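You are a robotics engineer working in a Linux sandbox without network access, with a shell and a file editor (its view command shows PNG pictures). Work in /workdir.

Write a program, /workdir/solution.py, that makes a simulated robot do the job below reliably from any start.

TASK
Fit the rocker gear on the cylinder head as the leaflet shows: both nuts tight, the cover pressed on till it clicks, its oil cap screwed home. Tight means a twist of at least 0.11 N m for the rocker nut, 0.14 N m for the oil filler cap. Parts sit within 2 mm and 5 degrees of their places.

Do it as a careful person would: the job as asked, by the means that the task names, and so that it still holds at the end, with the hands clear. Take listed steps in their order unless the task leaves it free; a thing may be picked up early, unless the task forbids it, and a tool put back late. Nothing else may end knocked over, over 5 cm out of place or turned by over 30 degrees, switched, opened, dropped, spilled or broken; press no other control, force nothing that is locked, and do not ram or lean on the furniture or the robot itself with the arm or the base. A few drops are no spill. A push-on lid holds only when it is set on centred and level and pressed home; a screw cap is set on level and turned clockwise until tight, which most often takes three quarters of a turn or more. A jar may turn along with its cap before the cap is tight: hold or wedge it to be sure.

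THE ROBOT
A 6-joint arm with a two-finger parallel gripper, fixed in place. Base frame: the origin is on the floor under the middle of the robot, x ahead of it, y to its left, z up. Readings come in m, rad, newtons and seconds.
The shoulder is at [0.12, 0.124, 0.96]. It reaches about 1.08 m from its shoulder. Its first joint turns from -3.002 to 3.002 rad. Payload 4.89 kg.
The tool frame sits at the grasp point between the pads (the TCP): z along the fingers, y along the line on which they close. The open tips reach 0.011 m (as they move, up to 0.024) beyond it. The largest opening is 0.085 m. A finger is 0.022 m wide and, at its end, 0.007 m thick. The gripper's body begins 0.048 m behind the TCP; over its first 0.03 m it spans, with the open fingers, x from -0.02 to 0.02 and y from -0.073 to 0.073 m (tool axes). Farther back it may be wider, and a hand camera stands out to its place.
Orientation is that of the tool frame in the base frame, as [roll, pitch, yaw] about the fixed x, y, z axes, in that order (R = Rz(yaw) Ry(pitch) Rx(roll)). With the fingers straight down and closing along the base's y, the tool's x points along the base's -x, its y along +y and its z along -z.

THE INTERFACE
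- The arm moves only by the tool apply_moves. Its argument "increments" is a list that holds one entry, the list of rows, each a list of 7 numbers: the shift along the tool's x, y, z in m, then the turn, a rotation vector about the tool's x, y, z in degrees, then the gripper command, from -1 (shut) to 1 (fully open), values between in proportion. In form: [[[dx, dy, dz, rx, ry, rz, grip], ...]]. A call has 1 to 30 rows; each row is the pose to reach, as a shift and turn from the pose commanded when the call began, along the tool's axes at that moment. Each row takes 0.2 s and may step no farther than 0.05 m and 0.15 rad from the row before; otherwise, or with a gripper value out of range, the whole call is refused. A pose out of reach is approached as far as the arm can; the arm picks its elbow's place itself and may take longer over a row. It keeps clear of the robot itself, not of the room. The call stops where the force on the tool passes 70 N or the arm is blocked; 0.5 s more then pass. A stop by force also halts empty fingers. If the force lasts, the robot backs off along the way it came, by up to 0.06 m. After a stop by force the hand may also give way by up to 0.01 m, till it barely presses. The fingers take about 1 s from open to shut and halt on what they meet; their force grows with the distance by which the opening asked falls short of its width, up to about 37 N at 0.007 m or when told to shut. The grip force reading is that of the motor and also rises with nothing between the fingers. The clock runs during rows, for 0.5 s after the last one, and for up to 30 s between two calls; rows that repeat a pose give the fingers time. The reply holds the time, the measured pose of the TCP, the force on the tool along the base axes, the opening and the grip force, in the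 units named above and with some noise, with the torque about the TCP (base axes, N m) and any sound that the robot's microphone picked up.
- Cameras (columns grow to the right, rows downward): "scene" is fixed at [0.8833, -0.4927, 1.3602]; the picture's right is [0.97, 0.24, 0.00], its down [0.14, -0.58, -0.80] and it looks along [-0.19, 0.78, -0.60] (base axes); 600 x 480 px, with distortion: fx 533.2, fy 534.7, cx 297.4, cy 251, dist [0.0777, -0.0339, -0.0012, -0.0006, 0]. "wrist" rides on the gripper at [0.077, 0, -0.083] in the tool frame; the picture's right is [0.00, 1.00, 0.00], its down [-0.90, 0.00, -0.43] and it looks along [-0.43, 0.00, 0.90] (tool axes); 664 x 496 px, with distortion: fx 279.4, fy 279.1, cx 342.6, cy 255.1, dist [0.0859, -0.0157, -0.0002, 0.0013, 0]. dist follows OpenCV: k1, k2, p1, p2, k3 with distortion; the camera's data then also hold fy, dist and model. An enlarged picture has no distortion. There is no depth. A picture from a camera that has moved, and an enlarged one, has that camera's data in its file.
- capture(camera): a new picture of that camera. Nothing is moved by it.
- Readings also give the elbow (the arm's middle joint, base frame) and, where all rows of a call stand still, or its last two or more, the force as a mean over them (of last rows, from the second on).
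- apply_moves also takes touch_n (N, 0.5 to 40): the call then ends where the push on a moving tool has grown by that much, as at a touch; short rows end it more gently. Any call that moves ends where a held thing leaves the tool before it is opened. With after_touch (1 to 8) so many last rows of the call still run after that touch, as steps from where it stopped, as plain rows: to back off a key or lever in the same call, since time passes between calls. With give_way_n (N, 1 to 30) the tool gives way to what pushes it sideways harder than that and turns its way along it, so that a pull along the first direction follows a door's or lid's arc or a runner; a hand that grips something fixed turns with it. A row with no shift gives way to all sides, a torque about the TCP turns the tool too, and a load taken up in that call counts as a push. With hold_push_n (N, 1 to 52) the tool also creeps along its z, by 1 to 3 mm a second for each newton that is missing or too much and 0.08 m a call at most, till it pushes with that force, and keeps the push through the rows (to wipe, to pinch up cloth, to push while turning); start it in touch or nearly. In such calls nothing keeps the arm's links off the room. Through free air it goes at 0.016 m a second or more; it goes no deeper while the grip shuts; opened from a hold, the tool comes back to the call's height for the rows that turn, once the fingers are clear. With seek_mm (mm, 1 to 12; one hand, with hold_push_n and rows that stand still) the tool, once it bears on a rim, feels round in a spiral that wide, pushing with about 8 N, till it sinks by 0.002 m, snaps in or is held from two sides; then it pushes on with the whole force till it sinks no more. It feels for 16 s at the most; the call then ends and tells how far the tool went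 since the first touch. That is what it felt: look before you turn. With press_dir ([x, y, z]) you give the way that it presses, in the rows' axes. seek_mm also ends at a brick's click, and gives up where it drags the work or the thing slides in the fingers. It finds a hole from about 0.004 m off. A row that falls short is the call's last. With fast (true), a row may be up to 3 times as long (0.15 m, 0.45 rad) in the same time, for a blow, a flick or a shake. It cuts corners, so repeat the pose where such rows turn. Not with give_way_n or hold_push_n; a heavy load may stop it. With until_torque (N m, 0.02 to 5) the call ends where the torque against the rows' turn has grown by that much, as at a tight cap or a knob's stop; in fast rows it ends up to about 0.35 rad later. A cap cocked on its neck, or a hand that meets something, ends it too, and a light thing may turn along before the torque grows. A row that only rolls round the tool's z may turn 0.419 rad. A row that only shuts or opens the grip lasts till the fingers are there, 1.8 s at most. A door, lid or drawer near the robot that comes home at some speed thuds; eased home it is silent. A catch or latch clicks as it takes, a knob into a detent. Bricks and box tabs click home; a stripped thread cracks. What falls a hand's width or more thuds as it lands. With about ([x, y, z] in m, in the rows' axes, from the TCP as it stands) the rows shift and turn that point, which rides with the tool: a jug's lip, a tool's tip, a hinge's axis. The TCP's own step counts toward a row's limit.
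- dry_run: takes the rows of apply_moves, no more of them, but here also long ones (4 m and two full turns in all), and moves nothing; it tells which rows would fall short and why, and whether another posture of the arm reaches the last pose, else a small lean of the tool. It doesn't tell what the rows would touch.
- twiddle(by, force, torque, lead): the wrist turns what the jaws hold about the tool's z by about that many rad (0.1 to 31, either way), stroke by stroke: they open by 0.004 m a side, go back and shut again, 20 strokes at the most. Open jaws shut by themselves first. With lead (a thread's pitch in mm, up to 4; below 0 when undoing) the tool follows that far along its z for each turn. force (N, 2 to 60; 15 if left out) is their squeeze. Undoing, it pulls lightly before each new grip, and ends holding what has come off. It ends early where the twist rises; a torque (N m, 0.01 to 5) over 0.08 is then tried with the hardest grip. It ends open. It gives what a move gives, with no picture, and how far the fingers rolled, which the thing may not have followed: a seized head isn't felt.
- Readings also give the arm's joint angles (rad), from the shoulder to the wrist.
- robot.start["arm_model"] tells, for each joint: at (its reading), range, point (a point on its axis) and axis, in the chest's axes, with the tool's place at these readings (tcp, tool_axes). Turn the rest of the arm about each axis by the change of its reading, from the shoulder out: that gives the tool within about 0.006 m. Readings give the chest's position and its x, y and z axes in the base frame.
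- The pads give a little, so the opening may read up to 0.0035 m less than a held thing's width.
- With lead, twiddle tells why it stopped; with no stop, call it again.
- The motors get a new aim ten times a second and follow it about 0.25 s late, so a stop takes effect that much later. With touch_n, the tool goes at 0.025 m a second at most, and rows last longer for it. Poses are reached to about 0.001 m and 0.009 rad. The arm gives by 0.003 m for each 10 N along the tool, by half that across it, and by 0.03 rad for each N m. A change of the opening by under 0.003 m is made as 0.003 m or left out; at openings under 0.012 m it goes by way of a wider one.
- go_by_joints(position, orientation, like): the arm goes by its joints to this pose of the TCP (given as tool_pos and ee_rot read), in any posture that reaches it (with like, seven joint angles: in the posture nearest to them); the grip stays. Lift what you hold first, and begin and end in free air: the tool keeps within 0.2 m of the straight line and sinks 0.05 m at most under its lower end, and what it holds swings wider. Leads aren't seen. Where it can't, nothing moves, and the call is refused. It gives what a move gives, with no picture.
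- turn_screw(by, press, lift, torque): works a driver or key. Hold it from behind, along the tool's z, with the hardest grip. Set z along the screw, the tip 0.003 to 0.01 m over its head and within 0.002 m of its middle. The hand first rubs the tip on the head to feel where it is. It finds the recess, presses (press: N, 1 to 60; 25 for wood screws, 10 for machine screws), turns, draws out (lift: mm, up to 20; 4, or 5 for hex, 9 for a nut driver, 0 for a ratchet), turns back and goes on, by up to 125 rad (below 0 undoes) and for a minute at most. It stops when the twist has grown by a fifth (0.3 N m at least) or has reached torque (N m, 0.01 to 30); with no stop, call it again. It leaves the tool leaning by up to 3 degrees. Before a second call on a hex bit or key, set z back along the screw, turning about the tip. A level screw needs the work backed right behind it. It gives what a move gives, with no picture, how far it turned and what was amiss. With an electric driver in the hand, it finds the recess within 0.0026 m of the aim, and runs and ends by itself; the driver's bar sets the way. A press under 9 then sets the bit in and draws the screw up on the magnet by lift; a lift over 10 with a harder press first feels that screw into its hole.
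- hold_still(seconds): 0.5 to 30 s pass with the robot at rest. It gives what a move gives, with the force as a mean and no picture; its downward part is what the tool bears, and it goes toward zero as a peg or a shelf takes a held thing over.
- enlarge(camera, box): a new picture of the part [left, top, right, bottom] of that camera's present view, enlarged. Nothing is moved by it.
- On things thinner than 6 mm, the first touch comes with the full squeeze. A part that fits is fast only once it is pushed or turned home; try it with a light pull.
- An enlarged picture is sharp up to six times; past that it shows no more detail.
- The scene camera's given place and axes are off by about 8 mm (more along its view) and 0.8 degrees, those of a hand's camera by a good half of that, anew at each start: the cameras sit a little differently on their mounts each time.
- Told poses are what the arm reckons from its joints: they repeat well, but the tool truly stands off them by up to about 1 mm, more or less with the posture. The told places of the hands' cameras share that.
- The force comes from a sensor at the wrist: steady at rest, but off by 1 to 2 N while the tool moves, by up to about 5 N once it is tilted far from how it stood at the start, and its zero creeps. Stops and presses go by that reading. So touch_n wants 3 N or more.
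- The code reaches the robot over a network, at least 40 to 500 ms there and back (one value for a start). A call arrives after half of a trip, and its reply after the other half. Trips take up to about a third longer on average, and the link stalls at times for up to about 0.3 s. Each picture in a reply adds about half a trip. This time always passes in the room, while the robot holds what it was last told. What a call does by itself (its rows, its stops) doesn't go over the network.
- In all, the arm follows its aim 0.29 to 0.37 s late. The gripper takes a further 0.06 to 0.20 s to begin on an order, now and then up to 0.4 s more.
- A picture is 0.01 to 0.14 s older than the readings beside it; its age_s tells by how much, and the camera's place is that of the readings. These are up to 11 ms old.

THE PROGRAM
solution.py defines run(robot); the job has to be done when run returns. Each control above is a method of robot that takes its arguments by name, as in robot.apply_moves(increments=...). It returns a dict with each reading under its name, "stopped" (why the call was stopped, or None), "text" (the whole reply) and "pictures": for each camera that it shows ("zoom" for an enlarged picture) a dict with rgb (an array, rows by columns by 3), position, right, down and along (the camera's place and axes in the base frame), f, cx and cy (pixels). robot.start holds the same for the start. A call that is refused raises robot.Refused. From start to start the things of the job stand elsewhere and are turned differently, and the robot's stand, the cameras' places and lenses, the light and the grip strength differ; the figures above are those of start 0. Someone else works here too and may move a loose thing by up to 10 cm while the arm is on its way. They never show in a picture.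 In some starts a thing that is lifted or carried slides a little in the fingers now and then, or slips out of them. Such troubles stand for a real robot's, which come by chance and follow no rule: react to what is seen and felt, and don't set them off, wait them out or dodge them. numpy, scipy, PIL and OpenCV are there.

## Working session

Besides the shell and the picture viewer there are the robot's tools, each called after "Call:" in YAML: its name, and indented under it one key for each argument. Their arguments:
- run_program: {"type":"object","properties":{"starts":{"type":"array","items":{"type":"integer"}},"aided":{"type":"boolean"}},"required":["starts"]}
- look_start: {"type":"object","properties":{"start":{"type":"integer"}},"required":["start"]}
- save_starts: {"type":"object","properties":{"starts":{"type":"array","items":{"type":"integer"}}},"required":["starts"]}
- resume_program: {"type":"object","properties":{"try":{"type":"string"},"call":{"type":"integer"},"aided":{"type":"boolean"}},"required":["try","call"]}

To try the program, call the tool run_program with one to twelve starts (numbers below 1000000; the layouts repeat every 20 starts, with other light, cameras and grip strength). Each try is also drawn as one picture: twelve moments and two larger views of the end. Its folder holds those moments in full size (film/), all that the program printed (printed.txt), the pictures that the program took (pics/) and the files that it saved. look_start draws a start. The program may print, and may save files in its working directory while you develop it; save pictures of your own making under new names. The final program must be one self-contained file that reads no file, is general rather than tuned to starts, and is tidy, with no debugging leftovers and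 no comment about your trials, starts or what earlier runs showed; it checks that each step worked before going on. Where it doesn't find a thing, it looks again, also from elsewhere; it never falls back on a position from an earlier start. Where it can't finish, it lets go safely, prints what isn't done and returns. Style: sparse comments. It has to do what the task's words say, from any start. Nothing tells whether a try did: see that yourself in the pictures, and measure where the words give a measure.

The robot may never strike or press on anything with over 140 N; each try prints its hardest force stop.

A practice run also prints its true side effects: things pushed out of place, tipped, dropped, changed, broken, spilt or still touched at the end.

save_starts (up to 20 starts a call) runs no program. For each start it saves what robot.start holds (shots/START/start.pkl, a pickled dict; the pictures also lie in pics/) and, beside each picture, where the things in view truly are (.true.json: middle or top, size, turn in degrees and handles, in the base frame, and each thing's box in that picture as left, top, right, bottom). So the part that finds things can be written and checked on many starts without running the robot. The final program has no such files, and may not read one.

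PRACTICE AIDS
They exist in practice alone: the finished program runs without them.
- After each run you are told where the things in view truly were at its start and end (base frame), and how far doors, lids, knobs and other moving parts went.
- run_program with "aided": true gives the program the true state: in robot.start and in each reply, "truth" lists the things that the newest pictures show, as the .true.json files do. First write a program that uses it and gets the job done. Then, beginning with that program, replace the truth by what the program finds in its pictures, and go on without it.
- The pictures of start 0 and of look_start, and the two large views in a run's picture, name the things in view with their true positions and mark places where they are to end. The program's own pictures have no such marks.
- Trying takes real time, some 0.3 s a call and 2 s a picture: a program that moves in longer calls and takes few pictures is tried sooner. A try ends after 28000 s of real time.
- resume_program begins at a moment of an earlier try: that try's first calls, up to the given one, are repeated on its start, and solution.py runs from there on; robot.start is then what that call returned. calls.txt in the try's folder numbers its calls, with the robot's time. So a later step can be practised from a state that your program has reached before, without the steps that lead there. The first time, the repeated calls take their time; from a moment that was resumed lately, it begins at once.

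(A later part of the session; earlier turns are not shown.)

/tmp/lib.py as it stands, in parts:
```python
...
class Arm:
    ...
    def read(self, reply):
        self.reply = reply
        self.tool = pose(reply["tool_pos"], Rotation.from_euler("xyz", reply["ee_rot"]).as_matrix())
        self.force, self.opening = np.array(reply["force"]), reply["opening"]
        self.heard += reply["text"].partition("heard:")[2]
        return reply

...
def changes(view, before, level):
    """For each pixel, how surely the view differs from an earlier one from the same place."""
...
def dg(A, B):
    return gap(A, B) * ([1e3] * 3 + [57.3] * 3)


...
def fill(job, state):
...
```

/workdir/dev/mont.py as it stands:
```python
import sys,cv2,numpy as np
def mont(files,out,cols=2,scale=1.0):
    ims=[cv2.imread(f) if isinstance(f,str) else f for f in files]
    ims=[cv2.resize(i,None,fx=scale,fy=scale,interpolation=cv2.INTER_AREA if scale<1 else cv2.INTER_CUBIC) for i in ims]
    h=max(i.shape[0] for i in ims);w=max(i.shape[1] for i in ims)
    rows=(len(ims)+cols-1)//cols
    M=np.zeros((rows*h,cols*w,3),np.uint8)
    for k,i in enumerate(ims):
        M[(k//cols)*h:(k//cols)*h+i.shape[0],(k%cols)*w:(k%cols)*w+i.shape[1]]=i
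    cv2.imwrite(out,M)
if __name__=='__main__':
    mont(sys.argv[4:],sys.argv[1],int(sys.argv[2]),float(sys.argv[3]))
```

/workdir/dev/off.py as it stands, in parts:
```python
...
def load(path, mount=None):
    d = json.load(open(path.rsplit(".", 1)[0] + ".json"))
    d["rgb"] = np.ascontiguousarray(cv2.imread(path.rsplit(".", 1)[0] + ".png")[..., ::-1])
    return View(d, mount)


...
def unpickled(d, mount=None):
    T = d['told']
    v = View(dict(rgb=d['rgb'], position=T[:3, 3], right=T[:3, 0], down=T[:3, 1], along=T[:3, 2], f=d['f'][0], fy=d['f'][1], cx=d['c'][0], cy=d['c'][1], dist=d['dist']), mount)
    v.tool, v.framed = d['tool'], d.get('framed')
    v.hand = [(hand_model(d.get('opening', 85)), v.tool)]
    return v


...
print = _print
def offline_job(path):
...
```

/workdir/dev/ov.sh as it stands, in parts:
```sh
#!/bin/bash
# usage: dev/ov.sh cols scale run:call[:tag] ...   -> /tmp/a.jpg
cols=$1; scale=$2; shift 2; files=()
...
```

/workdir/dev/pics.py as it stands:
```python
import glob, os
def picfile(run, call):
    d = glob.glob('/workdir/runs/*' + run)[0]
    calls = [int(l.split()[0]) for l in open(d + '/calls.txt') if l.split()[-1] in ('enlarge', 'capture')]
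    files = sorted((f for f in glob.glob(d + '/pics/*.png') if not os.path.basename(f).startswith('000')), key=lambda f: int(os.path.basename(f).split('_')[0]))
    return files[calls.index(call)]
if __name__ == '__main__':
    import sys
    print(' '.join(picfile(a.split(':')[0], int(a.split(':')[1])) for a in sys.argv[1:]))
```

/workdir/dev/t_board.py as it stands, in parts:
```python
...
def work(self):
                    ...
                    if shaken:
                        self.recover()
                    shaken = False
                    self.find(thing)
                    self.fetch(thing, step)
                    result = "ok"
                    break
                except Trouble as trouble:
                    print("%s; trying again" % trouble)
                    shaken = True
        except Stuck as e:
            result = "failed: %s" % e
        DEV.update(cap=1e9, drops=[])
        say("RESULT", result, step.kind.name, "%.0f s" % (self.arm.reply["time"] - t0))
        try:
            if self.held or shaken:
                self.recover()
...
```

```bash
cd /workdir; cp -r src /tmp/src_015
ls runs/015_start*/d*_chg.pkl | tr '\n' ' ' | sed 's/runs.015_start//g'; cat > /tmp/t3.py <<'E'
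exec(open('/workdir/dev/off.py').read())
def chg(run, call):
    d = pickle.load(open(f'/workdir/runs/015_start{run}/d{call:04d}_chg.pkl','rb'))
    job = offline_job(sorted(glob.glob(f'/workdir/runs/015_start{run}/cp_*.pkl'))[0])
    fill(job, d['state'])
    before, after = [unpickled(v, d['state']['mount']) for v in d['views']]
    return job, d, before, after
if __name__ == '__main__':
    ims = []
    for a in sys.argv[1:]:
        run, call = map(int, a.split(':'))
        job, d, before, after = chg(run, call)
        new = changes(after, before, job.board[2,3] + 0.03)
        print(a, job.things[d['index']].kind.name, dg(before.told, after.told), [(t['centre'], t['tilt']) for t in d['truth']])
        img = after.rgb[..., ::-1].copy()
        ims += [img, (new[..., None] * np.ones(3) * 255).astype(np.uint8)]
    cv2.imwrite('/tmp/a.jpg', np.vstack([np.hstack([cv2.resize(i, (500, 374), interpolation=cv2.INTER_AREA) for i in ims[k:k+4]]) for k in range(0, len(ims), 4)]))
E
python3 /tmp/t3.py 63:54 63:56 62:287 62:289 75:536 75:538
```

```text
60/d0054_chg.pkl 60/d0056_chg.pkl 60/d0103_chg.pkl 60/d0105_chg.pkl 60/d0195_chg.pkl 60/d0197_chg.pkl 60/d0266_chg.pkl 60/d0268_chg.pkl 60/d0311_chg.pkl 60/d0313_chg.pkl 60/d0486_chg.pkl 60/d0488_chg.pkl 60/d0518_chg.pkl 60/d0520_chg.pkl 60/d0541_chg.pkl 60/d0543_chg.pkl 60/d0572_chg.pkl 60/d0574_chg.pkl 62/d0054_chg.pkl 62/d0056_chg.pkl 62/d0085_chg.pkl 62/d0087_chg.pkl 62/d0175_chg.pkl 62/d0177_chg.pkl 62/d0197_chg.pkl 62/d0199_chg.pkl 62/d0228_chg.pkl 62/d0230_chg.pkl 62/d0287_chg.pkl 62/d0289_chg.pkl 63/d0054_chg.pkl 63/d0056_chg.pkl 63/d0087_chg.pkl 63/d0089_chg.pkl 63/d0108_chg.pkl 63/d0110_chg.pkl 63/d0138_chg.pkl 63/d0140_chg.pkl 63/d0195_chg.pkl 63/d0197_chg.pkl 65/d0053_chg.pkl 65/d0055_chg.pkl 65/d0083_chg.pkl 65/d0085_chg.pkl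 65/d0153_chg.pkl 65/d0155_chg.pkl 65/d0304_chg.pkl 65/d0306_chg.pkl 65/d0341_chg.pkl 65/d0343_chg.pkl 65/d0401_chg.pkl 65/d0403_chg.pkl 65/d0517_chg.pkl 65/d0519_chg.pkl 65/d0568_chg.pkl 65/d0570_chg.pkl 65/d0623_chg.pkl 65/d0625_chg.pkl 65/d0653_chg.pkl 65/d0655_chg.pkl 75/d0054_chg.pkl 75/d0056_chg.pkl 75/d0084_chg.pkl 75/d0086_chg.pkl 75/d0139_chg.pkl 75/d0141_chg.pkl 75/d0232_chg.pkl 75/d0234_chg.pkl 75/d0387_chg.pkl 75/d0389_chg.pkl 75/d0498_chg.pkl 75/d0500_chg.pkl 75/d0536_chg.pkl 75/d0538_chg.pkl 63:54 pushrod [ 0.53  0.14  0.3  -0.14  0.22 -0.27] [([0.375, 0.262, 0.772], 0), ([0.414, 0.223, 0.772], 0)]
63:56 pushrod [-0.5  -0.28 -0.57  0.03  0.04 -0.14] [([0.375, 0.262, 0.772], 0), ([0.414, 0.223, 0.772], 0)]
62:287 pushrod [ 0.07 -0.03 -0.07  0.21 -0.06  0.1 ] [([0.41, 0.368, 0.772], 0), ([0.449, 0.329, 0.772], 0)]
62:289 pushrod [-0.86 -0.53 -0.33  0.15 -0.08  0.07] [([0.41, 0.368, 0.772], 0), ([0.449, 0.329, 0.772], 0)]
75:536 pivot ball [-0.22 -0.22  0.11  0.01 -0.26 -0.15] [([0.01, -0.747, 0.737], 0), ([0.143, -0.622, 0.739], 90)]
75:538 pivot ball [-0.42  0.07  0.27 -0.07  0.11  0.11] [([0.01, -0.747, 0.737], 0), ([0.143, -0.622, 0.739], 90)]
```

View /tmp/a.jpg

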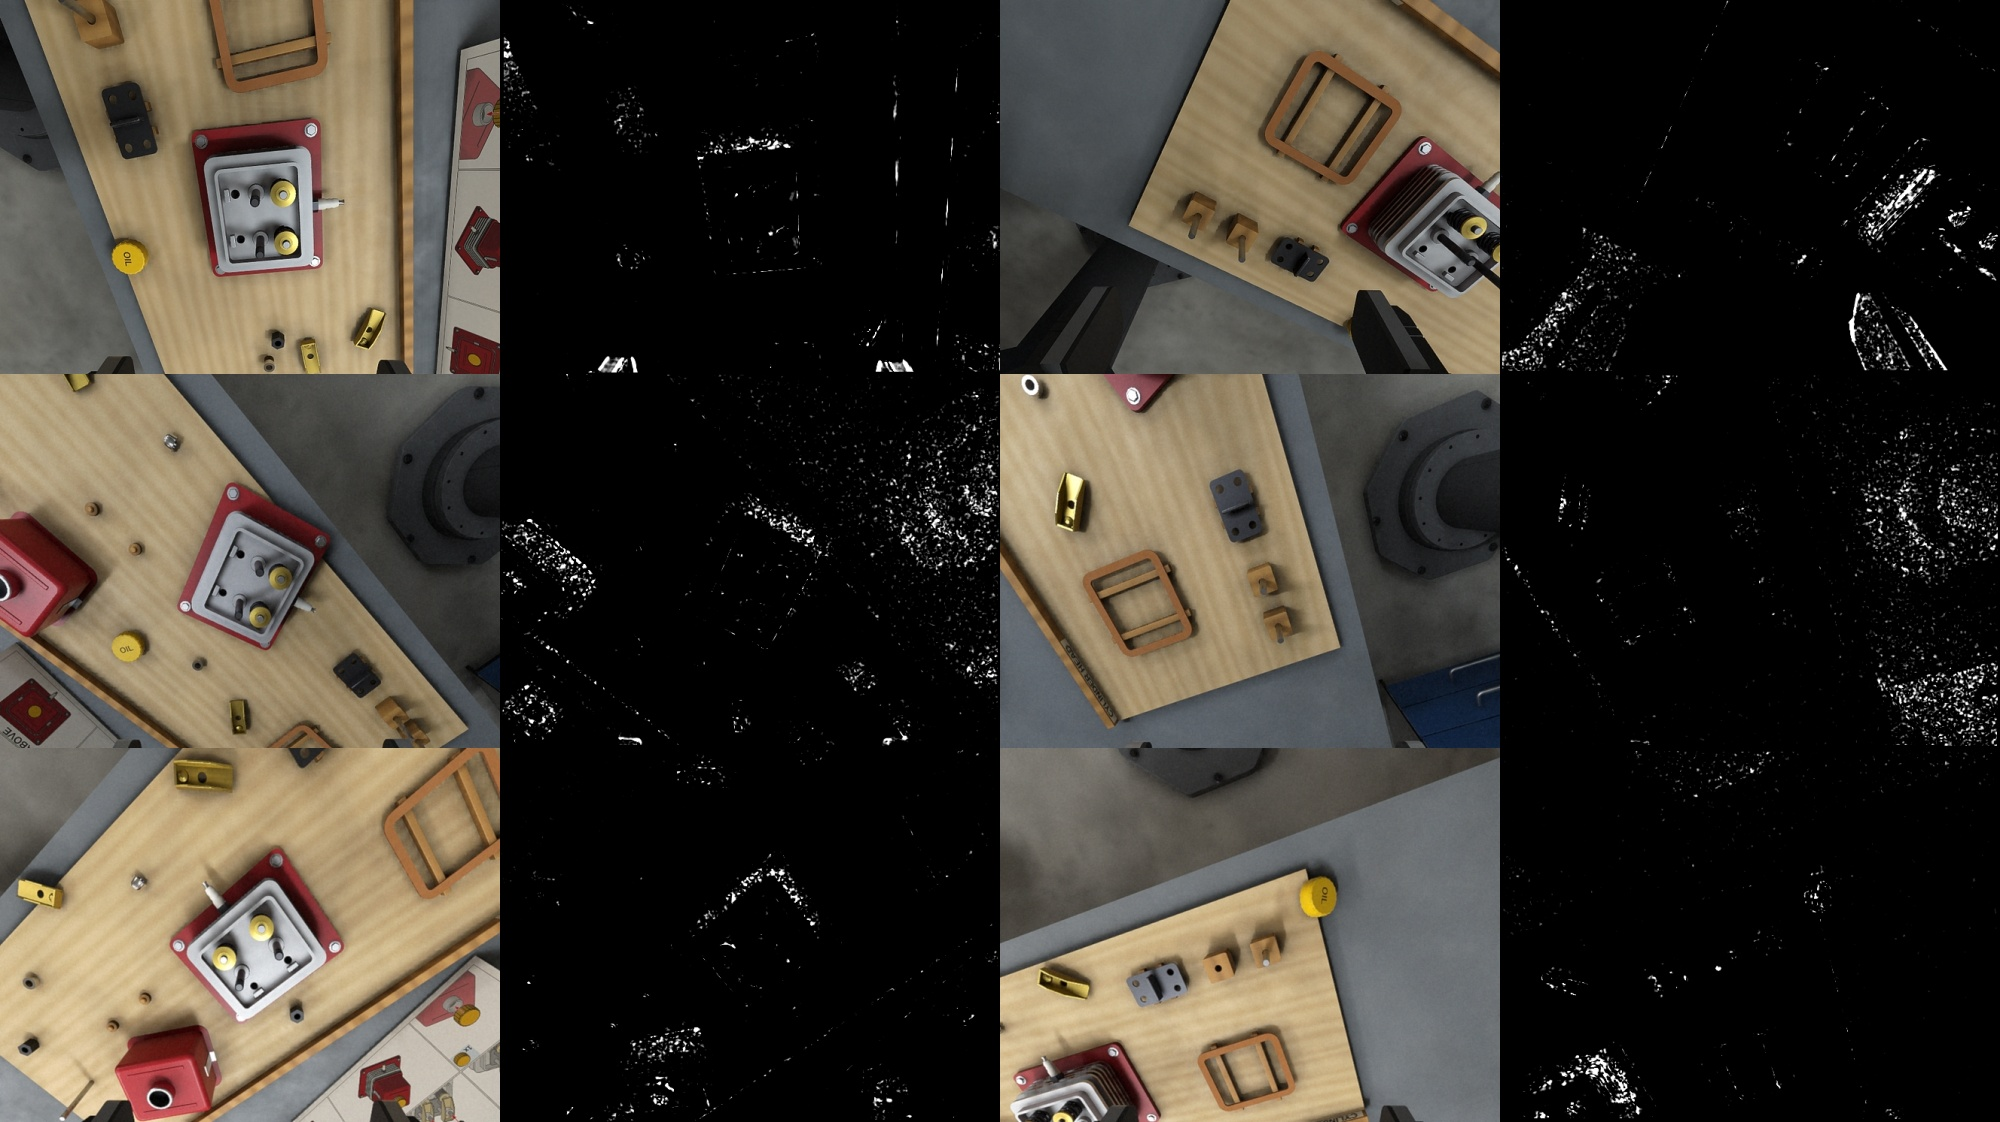

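```bash
cd /workdir; for s in 63 62; do echo "== $s"; grep -E "DROP|locate|RESULT|PRINT|SEEK|plan: none|=====" runs/015_start$s/log.txt | grep -v "out of reach" | sed -E 's/credits ([^ ]+) [^v]*views/cr \1 v/; s/ cpu.*//; s/; trying again//' | cut -c1-170; done
```

```text
== 63
[23 51s] ===== 2 pushrod
[31 97s] locate pushrod True q 0.91/0.89 cr 0.90@0 v 2 at [-245.  -104.5   39.6] yaw 2.2 tilt 0.0 true-est [ 0.8  0.5 -0. ] yaw -45.0 tilt 0
[38 109s] DROP pushrod at [-245. -105.   91.] height 51 step carry from head 217
[39 111s] PRINT the part left the fingers
[51 137s] locate pushrod False q 0.21/0.10 cr -0.21@90 v 3 at [-198.4  -87.4   -0.3] yaw -39.5 tilt 90.0 true-est [-44.3  21.3  39.9] yaw -67.0 tilt 0
[62 191s] locate pushrod False q 0.30/0.02 cr 0.19@90 v 3 at [-70.1 174.9   7.2] yaw -141.8 tilt 90.0 true-est [-320.4  -73.7   32.4] yaw -67.0 tilt 0
[68 212s] locate pushrod False q 0.20/0.16 cr 0.18@82 v 3 at [-58.7  18.1  88.9] yaw 7.5 tilt 82.1 true-est [-217.7   45.4  -49.3] yaw -67.0 tilt 0
[75 240s] locate pushrod False q 0.13/0.09 cr -0.04@65 v 3 at [-72.8   7.3  98.2] yaw 5.8 tilt 64.9 true-est [-200.1   43.   -58.6] yaw -67.0 tilt 0
[95 307s] locate pushrod True q 0.62/0.19 cr 0.44@90 v 3 at [-107.9   12.9   69.7] yaw -11.3 tilt 90.0 true-est [-179.3   14.3  -30.1] yaw -67.0 tilt 0
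[95 307s] SEEK pushrod True
[97 316s] plan: none;
[97 316s] plan: none;
[97 316s] plan: none;
[97 316s] plan: none;
[97 316s] plan: none;
[97 316s] plan: none;
[97 316s] plan: none;
[97 316s] plan: none;
[97 316s] plan: none;
[97 316s] plan: none;
[97 316s] plan: none;
[97 316s] plan: none;
[97 316s] plan: none;
[97 316s] plan: none;
[97 316s] plan: none;
[97 316s] plan: none;
[97 316s] plan: none;
[97 316s] plan: none;
[97 316s] plan: none;
[97 316s] plan: none;
[97 316s] plan: none;
[97 316s] plan: none;
[97 316s] plan: none;
[97 316s] plan: none;
[97 316s] plan: none;
[97 316s] PRINT there is no way to grip the pushrod
[106 368s] locate pushrod False q 0.63/0.11 cr 0.42@90 v 3 at [-105.5   11.6   62.7] yaw 123.7 tilt 90.0 true-est [-180.    16.9  -23.1] yaw -67.0 tilt 0
[114 406s] locate pushrod True q 0.89/0.57 cr 0.77@0 v 2 at [-245.3 -103.6   39.8] yaw 0.2 tilt 0.0 true-est [ 0.3 -0.4 -0.2] yaw -67.0 tilt 0
[114 406s] SEEK pushrod True
[123 429s] DROP pushrod at [-245. -104.   91.] height 51 step carry from head 217
[124 430s] PRINT the part left the fingers
[136 456s] locate pushrod False q 0.12/0.05 cr -0.03@0 v 3 at [-214.5  -87.6   38. ] yaw 1.2 tilt 0.0 true-est [-32.7  10.1   1.6] yaw -35.0 tilt 0
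[146 500s] locate pushrod True q 0.87/0.78 cr 0.84@0 v 3 at [-244.6 -104.4   39.4] yaw 17.2 tilt 0.0 true-est [0.4 0.6 0.2] yaw -35.0 tilt 0
[146 500s] SEEK pushrod True
[157 530s] RESULT ok pushrod 479 s
[164 546s] ===== 1 pushrod
[173 565s] locate pushrod True q 0.91/0.88 cr 0.90@0 v 2 at [-299.8 -104.4   39.6] yaw -44.8 tilt 0.0 true-est [ 0.5  0.7 -0.1] yaw -45.0 tilt 0
[180 578s] DROP pushrod at [-300. -104.   91.] height 51 step carry from head 266
[181 580s] PRINT the part left the fingers
[193 610s] locate pushrod False q 0.31/0.17 cr 0.25@1 v 3 at [-262.   -86.1   46.6] yaw -44.8 tilt 1.1 true-est [-39.2  14.5  -7. ] yaw -73.0 tilt 0
[201 649s] locate pushrod True q 0.89/0.89 cr 0.89@0 v 2 at [-300.  -104.5   39.8] yaw -9.1 tilt 0.0 true-est [ 0.7  0.6 -0.2] yaw -73.0 tilt 0
[201 649s] SEEK pushrod True
[211 675s] DROP pushrod at [-283.  -98.   91.] height 51 step carry from head 248
[212 677s] PRINT the part left the fingers
[225 700s] RESULT failed pushrod 154 s
== 62
[23 62s] ===== 6 pivot ball
[31 108s] locate pivot ball True q 0.86/0.85 cr 0.86@0 v 2 at [150.3 -19.8  13.3] yaw -47.9 tilt 0.0 true-est [-0.4  0.4 -0.3] yaw -45.0 tilt 0
[38 128s] DROP pivot ball at [150. -20.  56.] height 51 step carry from head 139
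[39 130s] PRINT the part left the fingers
[51 161s] locate pivot ball False q 0.24/0.20 cr 0.22@90 v 3 at [144.4 -28.4   7.2] yaw -6.0 tilt 90.0 true-est [9.9 1.3 5.8] yaw -40.0 tilt 0
[60 202s] locate pivot ball True q 0.87/0.82 cr 0.85@0 v 2 at [150.4 -19.9  12.8] yaw -4.2 tilt 0.0 true-est [-0.3 -0.4  0.2] yaw -40.0 tilt 0
[60 202s] SEEK pivot ball True
[69 228s] DROP pivot ball at [150. -20.  56.] height 51 step carry from head 139
[70 230s] PRINT the part left the fingers
[82 260s] locate pivot ball False q 0.23/0.16 cr 0.20@90 v 3 at [143.  -27.8   7.2] yaw 90.5 tilt 90.0 true-est [10.5  0.9  5.8] yaw -23.0 tilt 0
[91 304s] locate pivot ball True q 0.86/0.84 cr 0.85@0 v 2 at [149.7 -19.8  13.2] yaw 0.4 tilt 0.0 true-est [ 0.  -0.  -0.3] yaw -23.0 tilt 0
[91 304s] SEEK pivot ball True
[102 336s] RESULT ok pivot ball 274 s
[109 356s] ===== 5 pivot ball
[118 375s] locate pivot ball True q 0.89/0.87 cr 0.89@0 v 2 at [210.1 -19.9  13.1] yaw -45.2 tilt 0.0 true-est [ 0.4 -0.2 -0.2] yaw -45.0 tilt 0
[124 394s] DROP pivot ball at [210. -20.  21.] height 16 step lift from head 192
[125 396s] PRINT the part left the fingers
[134 414s] locate pivot ball True q 0.90/0.89 cr 0.90@0 v 2 at [210.2 -20.2  13.3] yaw -44.4 tilt 0.0 true-est [ 0.6 -0.  -0.4] yaw -45.0 tilt 0
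[141 436s] DROP pivot ball at [210. -21.  64.] height 59 step carry from head 191
[142 439s] PRINT the part left the fingers
[151 458s] locate pivot ball True q 0.67/0.56 cr 0.63@176 v 2 at [185.5 -31.9   5.2] yaw 88.3 tilt 176.1 true-est [ 0.4 -0.1 -0.2] yaw -170.0 tilt 180
[151 458s] plan: none;
[151 458s] plan: none;
[151 458s] plan: none;
[151 458s] plan: none;
[151 458s] plan: none;
[151 458s] plan: none;
[151 458s] plan: none;
[151 458s] plan: none;
[151 458s] plan: none;
[151 458s] plan: none;
[151 458s] plan: none;
[151 458s] plan: none;
[151 458s] plan: none;
[151 458s] plan: none;
[151 458s] plan: none;
[151 458s] plan: none;
[151 458s] plan: none;
[151 458s] plan: none;
[151 458s] plan: none;
[151 458s] plan: none;
[151 458s] plan: none;
[173 524s] locate pivot ball False q 0.62/0.53 cr 0.58@90 v 3 at [ 189.2 -131.1    6.6] yaw 98.9 tilt 90.0 true-est [-0.1 -0.4  0.3] yaw -121.0 tilt 90
[184 573s] locate pivot ball True q 0.50/0.42 cr 0.46@180 v 3 at [209.8 -20.2   5.6] yaw -174.0 tilt 180.0 true-est [-93.1 -64.2   1.4] yaw -121.0 tilt 90
[184 573s] SEEK pivot ball True
[186 586s] plan: none;
[186 586s] plan: none;
[186 586s] plan: none;
[186 586s] plan: none;
[186 586s] plan: none;
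[186 586s] plan: none;
[186 586s] plan: none;
[186 586s] plan: none;
[186 586s] plan: none;
[186 586s] plan: none;
[186 586s] plan: none;
[186 586s] plan: none;
[186 586s] plan: none;
[186 586s] plan: none;
[186 586s] plan: none;
[186 586s] plan: none;
[186 586s] plan: none;
[186 586s] plan: none;
[186 586s] plan: none;
[186 586s] plan: none;
[186 586s] plan: none;
[186 586s] plan: none;
[186 586s] plan: none;
[186 586s] plan: none;
[186 586s] plan: none;
[186 586s] plan: none;
[186 586s] plan: none;
[186 586s] plan: none;
[186 586s] plan: none;
[186 586s] plan: none;
[186 586s] plan: none;
[186 586s] plan: none;
[186 586s] plan: none;
[186 586s] plan: none;
[186 586s] plan: none;
[186 586s] plan: none;
[186 586s] plan: none;
[186 586s] PRINT there is no way to grip the pivot ball
[195 637s] locate pivot ball False q 0.46/0.39 cr 0.43@180 v 3 at [209.7 -20.3   5.5] yaw 23.2 tilt 180.0 true-est [-93.  -64.2   1.5] yaw -121.0 tilt 90
[206 682s] locate pivot ball True q 0.46/0.37 cr 0.42@180 v 3 at [209.6 -19.8   6.3] yaw 114.7 tilt 180.0 true-est [-93.2 -64.7   0.6] yaw -121.0 tilt 90
[206 682s] SEEK pivot ball True
[208 694s] plan: none;
[208 694s] plan: none;
[208 694s] plan: none;
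[208 694s] plan: none;
[208 694s] plan: none;
[208 694s] plan: none;
[208 694s] plan: none;
[208 694s] plan: none;
[208 694s] plan: none;
[208 694s] plan: none;
[208 694s] plan: none;
[208 694s] plan: none;
[208 694s] plan: none;
[208 694s] plan: none;
[208 694s] plan: none;
[208 694s] plan: none;
[208 694s] plan: none;
[208 694s] plan: none;
[208 694s] plan: none;
[208 694s] plan: none;
[208 694s] plan: none;
[208 694s] plan: none;
[208 694s] plan: none;
[208 694s] plan: none;
[208 694s] plan: none;
[215 742s] PRINT the part left the fingers
[226 773s] locate pivot ball False q 0.45/0.41 cr 0.44@180 v 3 at [209.6 -21.4   4.9] yaw 176.8 tilt 180.0 true-est [-92.1 -63.5   2. ] yaw -121.0 tilt 90
[237 822s] locate pivot ball True q 0.44/0.40 cr 0.42@173 v 3 at [209.5 -20.6   5.1] yaw 156.5 tilt 173.1 true-est [-92.7 -64.2   1.9] yaw -121.0 tilt 90
[237 822s] SEEK pivot ball True
[239 834s] plan: none;
[239 834s] plan: none;
[239 834s] plan: none;
[239 834s] plan: none;
[239 834s] plan: none;
[239 834s] plan: none;
[239 834s] plan: none;
[239 834s] plan: none;
[239 834s] plan: none;
[239 834s] plan: none;
[239 834s] plan: none;
[239 834s] plan: none;
[239 834s] plan: none;
[239 834s] plan: none;
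[239 834s] plan: none;
[239 834s] plan: none;
[239 834s] plan: none;
[239 834s] plan: none;
[239 834s] plan: none;
[239 834s] plan: none;
[239 834s] plan: none;
[239 834s] plan: none;
[239 834s] plan: none;
[239 834s] plan: none;
[239 834s] plan: none;
[239 834s] plan: none;
[239 834s] plan: none;
[239 834s] plan: none;
[239 834s] plan: none;
[239 834s] plan: none;
[239 834s] plan: none;
[239 834s] plan: none;
[239 834s] plan: none;
[239 834s] plan: none;
[239 834s] plan: none;
[239 834s] plan: none;
[239 834s] plan: none;
[239 834s] PRINT there is no way to grip the pivot ball
[240 834s] RESULT failed: time cap pivot ball 478 s
[241 869s] ===== 1 pushrod
[249 888s] locate pushrod True q 0.91/0.87 cr 0.89@0 v 2 at [-244.5 -105.    39.7] yaw 1.6 tilt 0.0 true-est [-0.1  0.3  0.3] yaw -45.0 tilt 0
[255 903s] DROP pushrod at [-244. -105.   71.] height 31 step lift from head 279
[256 905s] PRINT the part left the fingers
[265 926s] locate pushrod True q 0.91/0.89 cr 0.90@0 v 2 at [-244.  -104.8   39.6] yaw 0.7 tilt 0.0 true-est [0.4 0.5 0.4] yaw -36.0 tilt 0
[272 945s] DROP pushrod at [-244. -105.   91.] height 51 step carry from head 279
[273 948s] PRINT the part left the fingers
[285 977s] locate pushrod False q 0.04/0.02 cr -0.33@90 v 3 at [-196.9 -108.6    0.2] yaw 128.7 tilt 90.0 true-est [-31.2  36.5  39.8] yaw -70.0 tilt 0
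[296 1028s] locate pushrod False q 0.21/0.13 cr 0.18@90 v 3 at [-113.9   63.3    5.8] yaw 179.0 tilt 90.0 true-est [-211.4  -26.3   34.2] yaw -70.0 tilt 0
[302 1048s] locate pushrod False q 0.36/0.13 cr -0.44@90 v 3 at [210.   40.3  -0.1] yaw 50.7 tilt 90.0 true-est [-424.1  219.1   40. ] yaw -70.0 tilt 0
[308 1072s] locate pushrod False q 0.32/0.20 cr 0.19@93 v 3 at [-104.8   74.2    3.1] yaw -179.0 tilt 93.0 true-est [-225.6  -27.5   36.8] yaw -70.0 tilt 0
[317 1098s] RESULT failed pushrod 230 s
```

```bash
cd /workdir; for d in runs/010_* runs/012_* runs/014_*; do if grep -q "left the\|SLID" $d/log.txt 2>/dev/null; then echo "== $d"; grep -E "=====|left the|SLID|picked" $d/log.txt | awk '/=====/{step=$0} /picked/{p=$0} /left the|SLID/{print step " || " substr(p,1,14) " || " $0}' | sed -E 's/F \[.*\] Mz [-0-9.]+//; s/true-est.*//; s/q \[[^]]*\]//' | grep -v PRINT | cut -c1-200; fi; done
```

```text
== runs/012_start42
[162 382s] ===== 4 rocker arm || [175 411s] pic || [177 415s] sight SLID ARM  n 617 moved(tool) [-1.3   0.4   0.34  0.08 -3.64  0.09]  
[242 583s] ===== 7 rocker nut || [274 664s] pic || [275 664s]   . apply_moves {}  o 8.8 g 0 stopped in row 3: the held thing left the tool; the commanded pose is now the measured one
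[242 583s] ===== 7 rocker nut || [274 664s] pic || [290 700s]   . apply_moves {}  o 8.0 g 0 stopped in row 6: the held thing left the tool; the commanded pose is now the measured one
[242 583s] ===== 7 rocker nut || [324 788s] pic || [326 794s] sight SLID NUT  n 176 moved(tool) [-0.6   0.45  2.47  0.21  0.27  0.21]  
[242 583s] ===== 7 rocker nut || [324 788s] pic || [356 980s]   . apply_moves {}  o 8.5 g 0 stopped in row 5: the held thing left the tool; the commanded pose is now the measured one
== runs/012_start47
[23 58s] ===== 0 guide plate || [36 104s] pick || [37 104s]   . apply_moves {}  o 0.0 g 31 heard: thud | stopped in row 13: the held thing left the tool; the commanded pose is now the measured one
[143 345s] ===== 4 rocker arm || [156 377s] pic || [158 383s] sight SLID ARM  n 582 moved(tool) [-0.16  0.07  2.05 -0.38 -1.27 -0.09]  
== runs/014_start48
[23 54s] ===== 0 guide plate ||  || [36 110s]   . apply_moves {}  o 0.0 g 32 stopped in row 5: the held thing left the tool; the commanded pose is now the measured one
[303 993s] ===== 9 gasket || [316 1027s] pi || [321 1036s]   . apply_moves {'touch_n': 6}  o 0.0 g 36 stopped in row 2: the held thing left the tool; the commanded pose is now the measured one
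== runs/014_start49
[154 370s] ===== 5 pivot ball || [167 400s] pic || [171 407s] sight SLID BALL  n 121 moved(tool) [-2.45 -0.12  2.59 -0.01 -2.73  0.  ] head [-0.15  0.21  0.    0.01] 
[154 370s] ===== 5 pivot ball || [167 400s] pic || [178 417s] sight SLID BALL  n 123 moved(tool) [-0.1   0.01 -1.07 -0.09 -4.9  -0.06] head [-0.09 -0.11  0.    0.  ] 
== runs/014_start52
[23 61s] ===== 0 guide plate || [36 124s] pick || [38 131s] sight SLID PLATE  n 337 moved(tool) [ 2.37 -0.08  3.98  0.01  8.35 -0.23]  
[332 1139s] ===== 11 oil cap || [345 1173s] pi || [347 1179s] sight SLID CAP  n 298 moved(tool) [-0.42  0.    0.49  0.13  2.94  0.21]  
```

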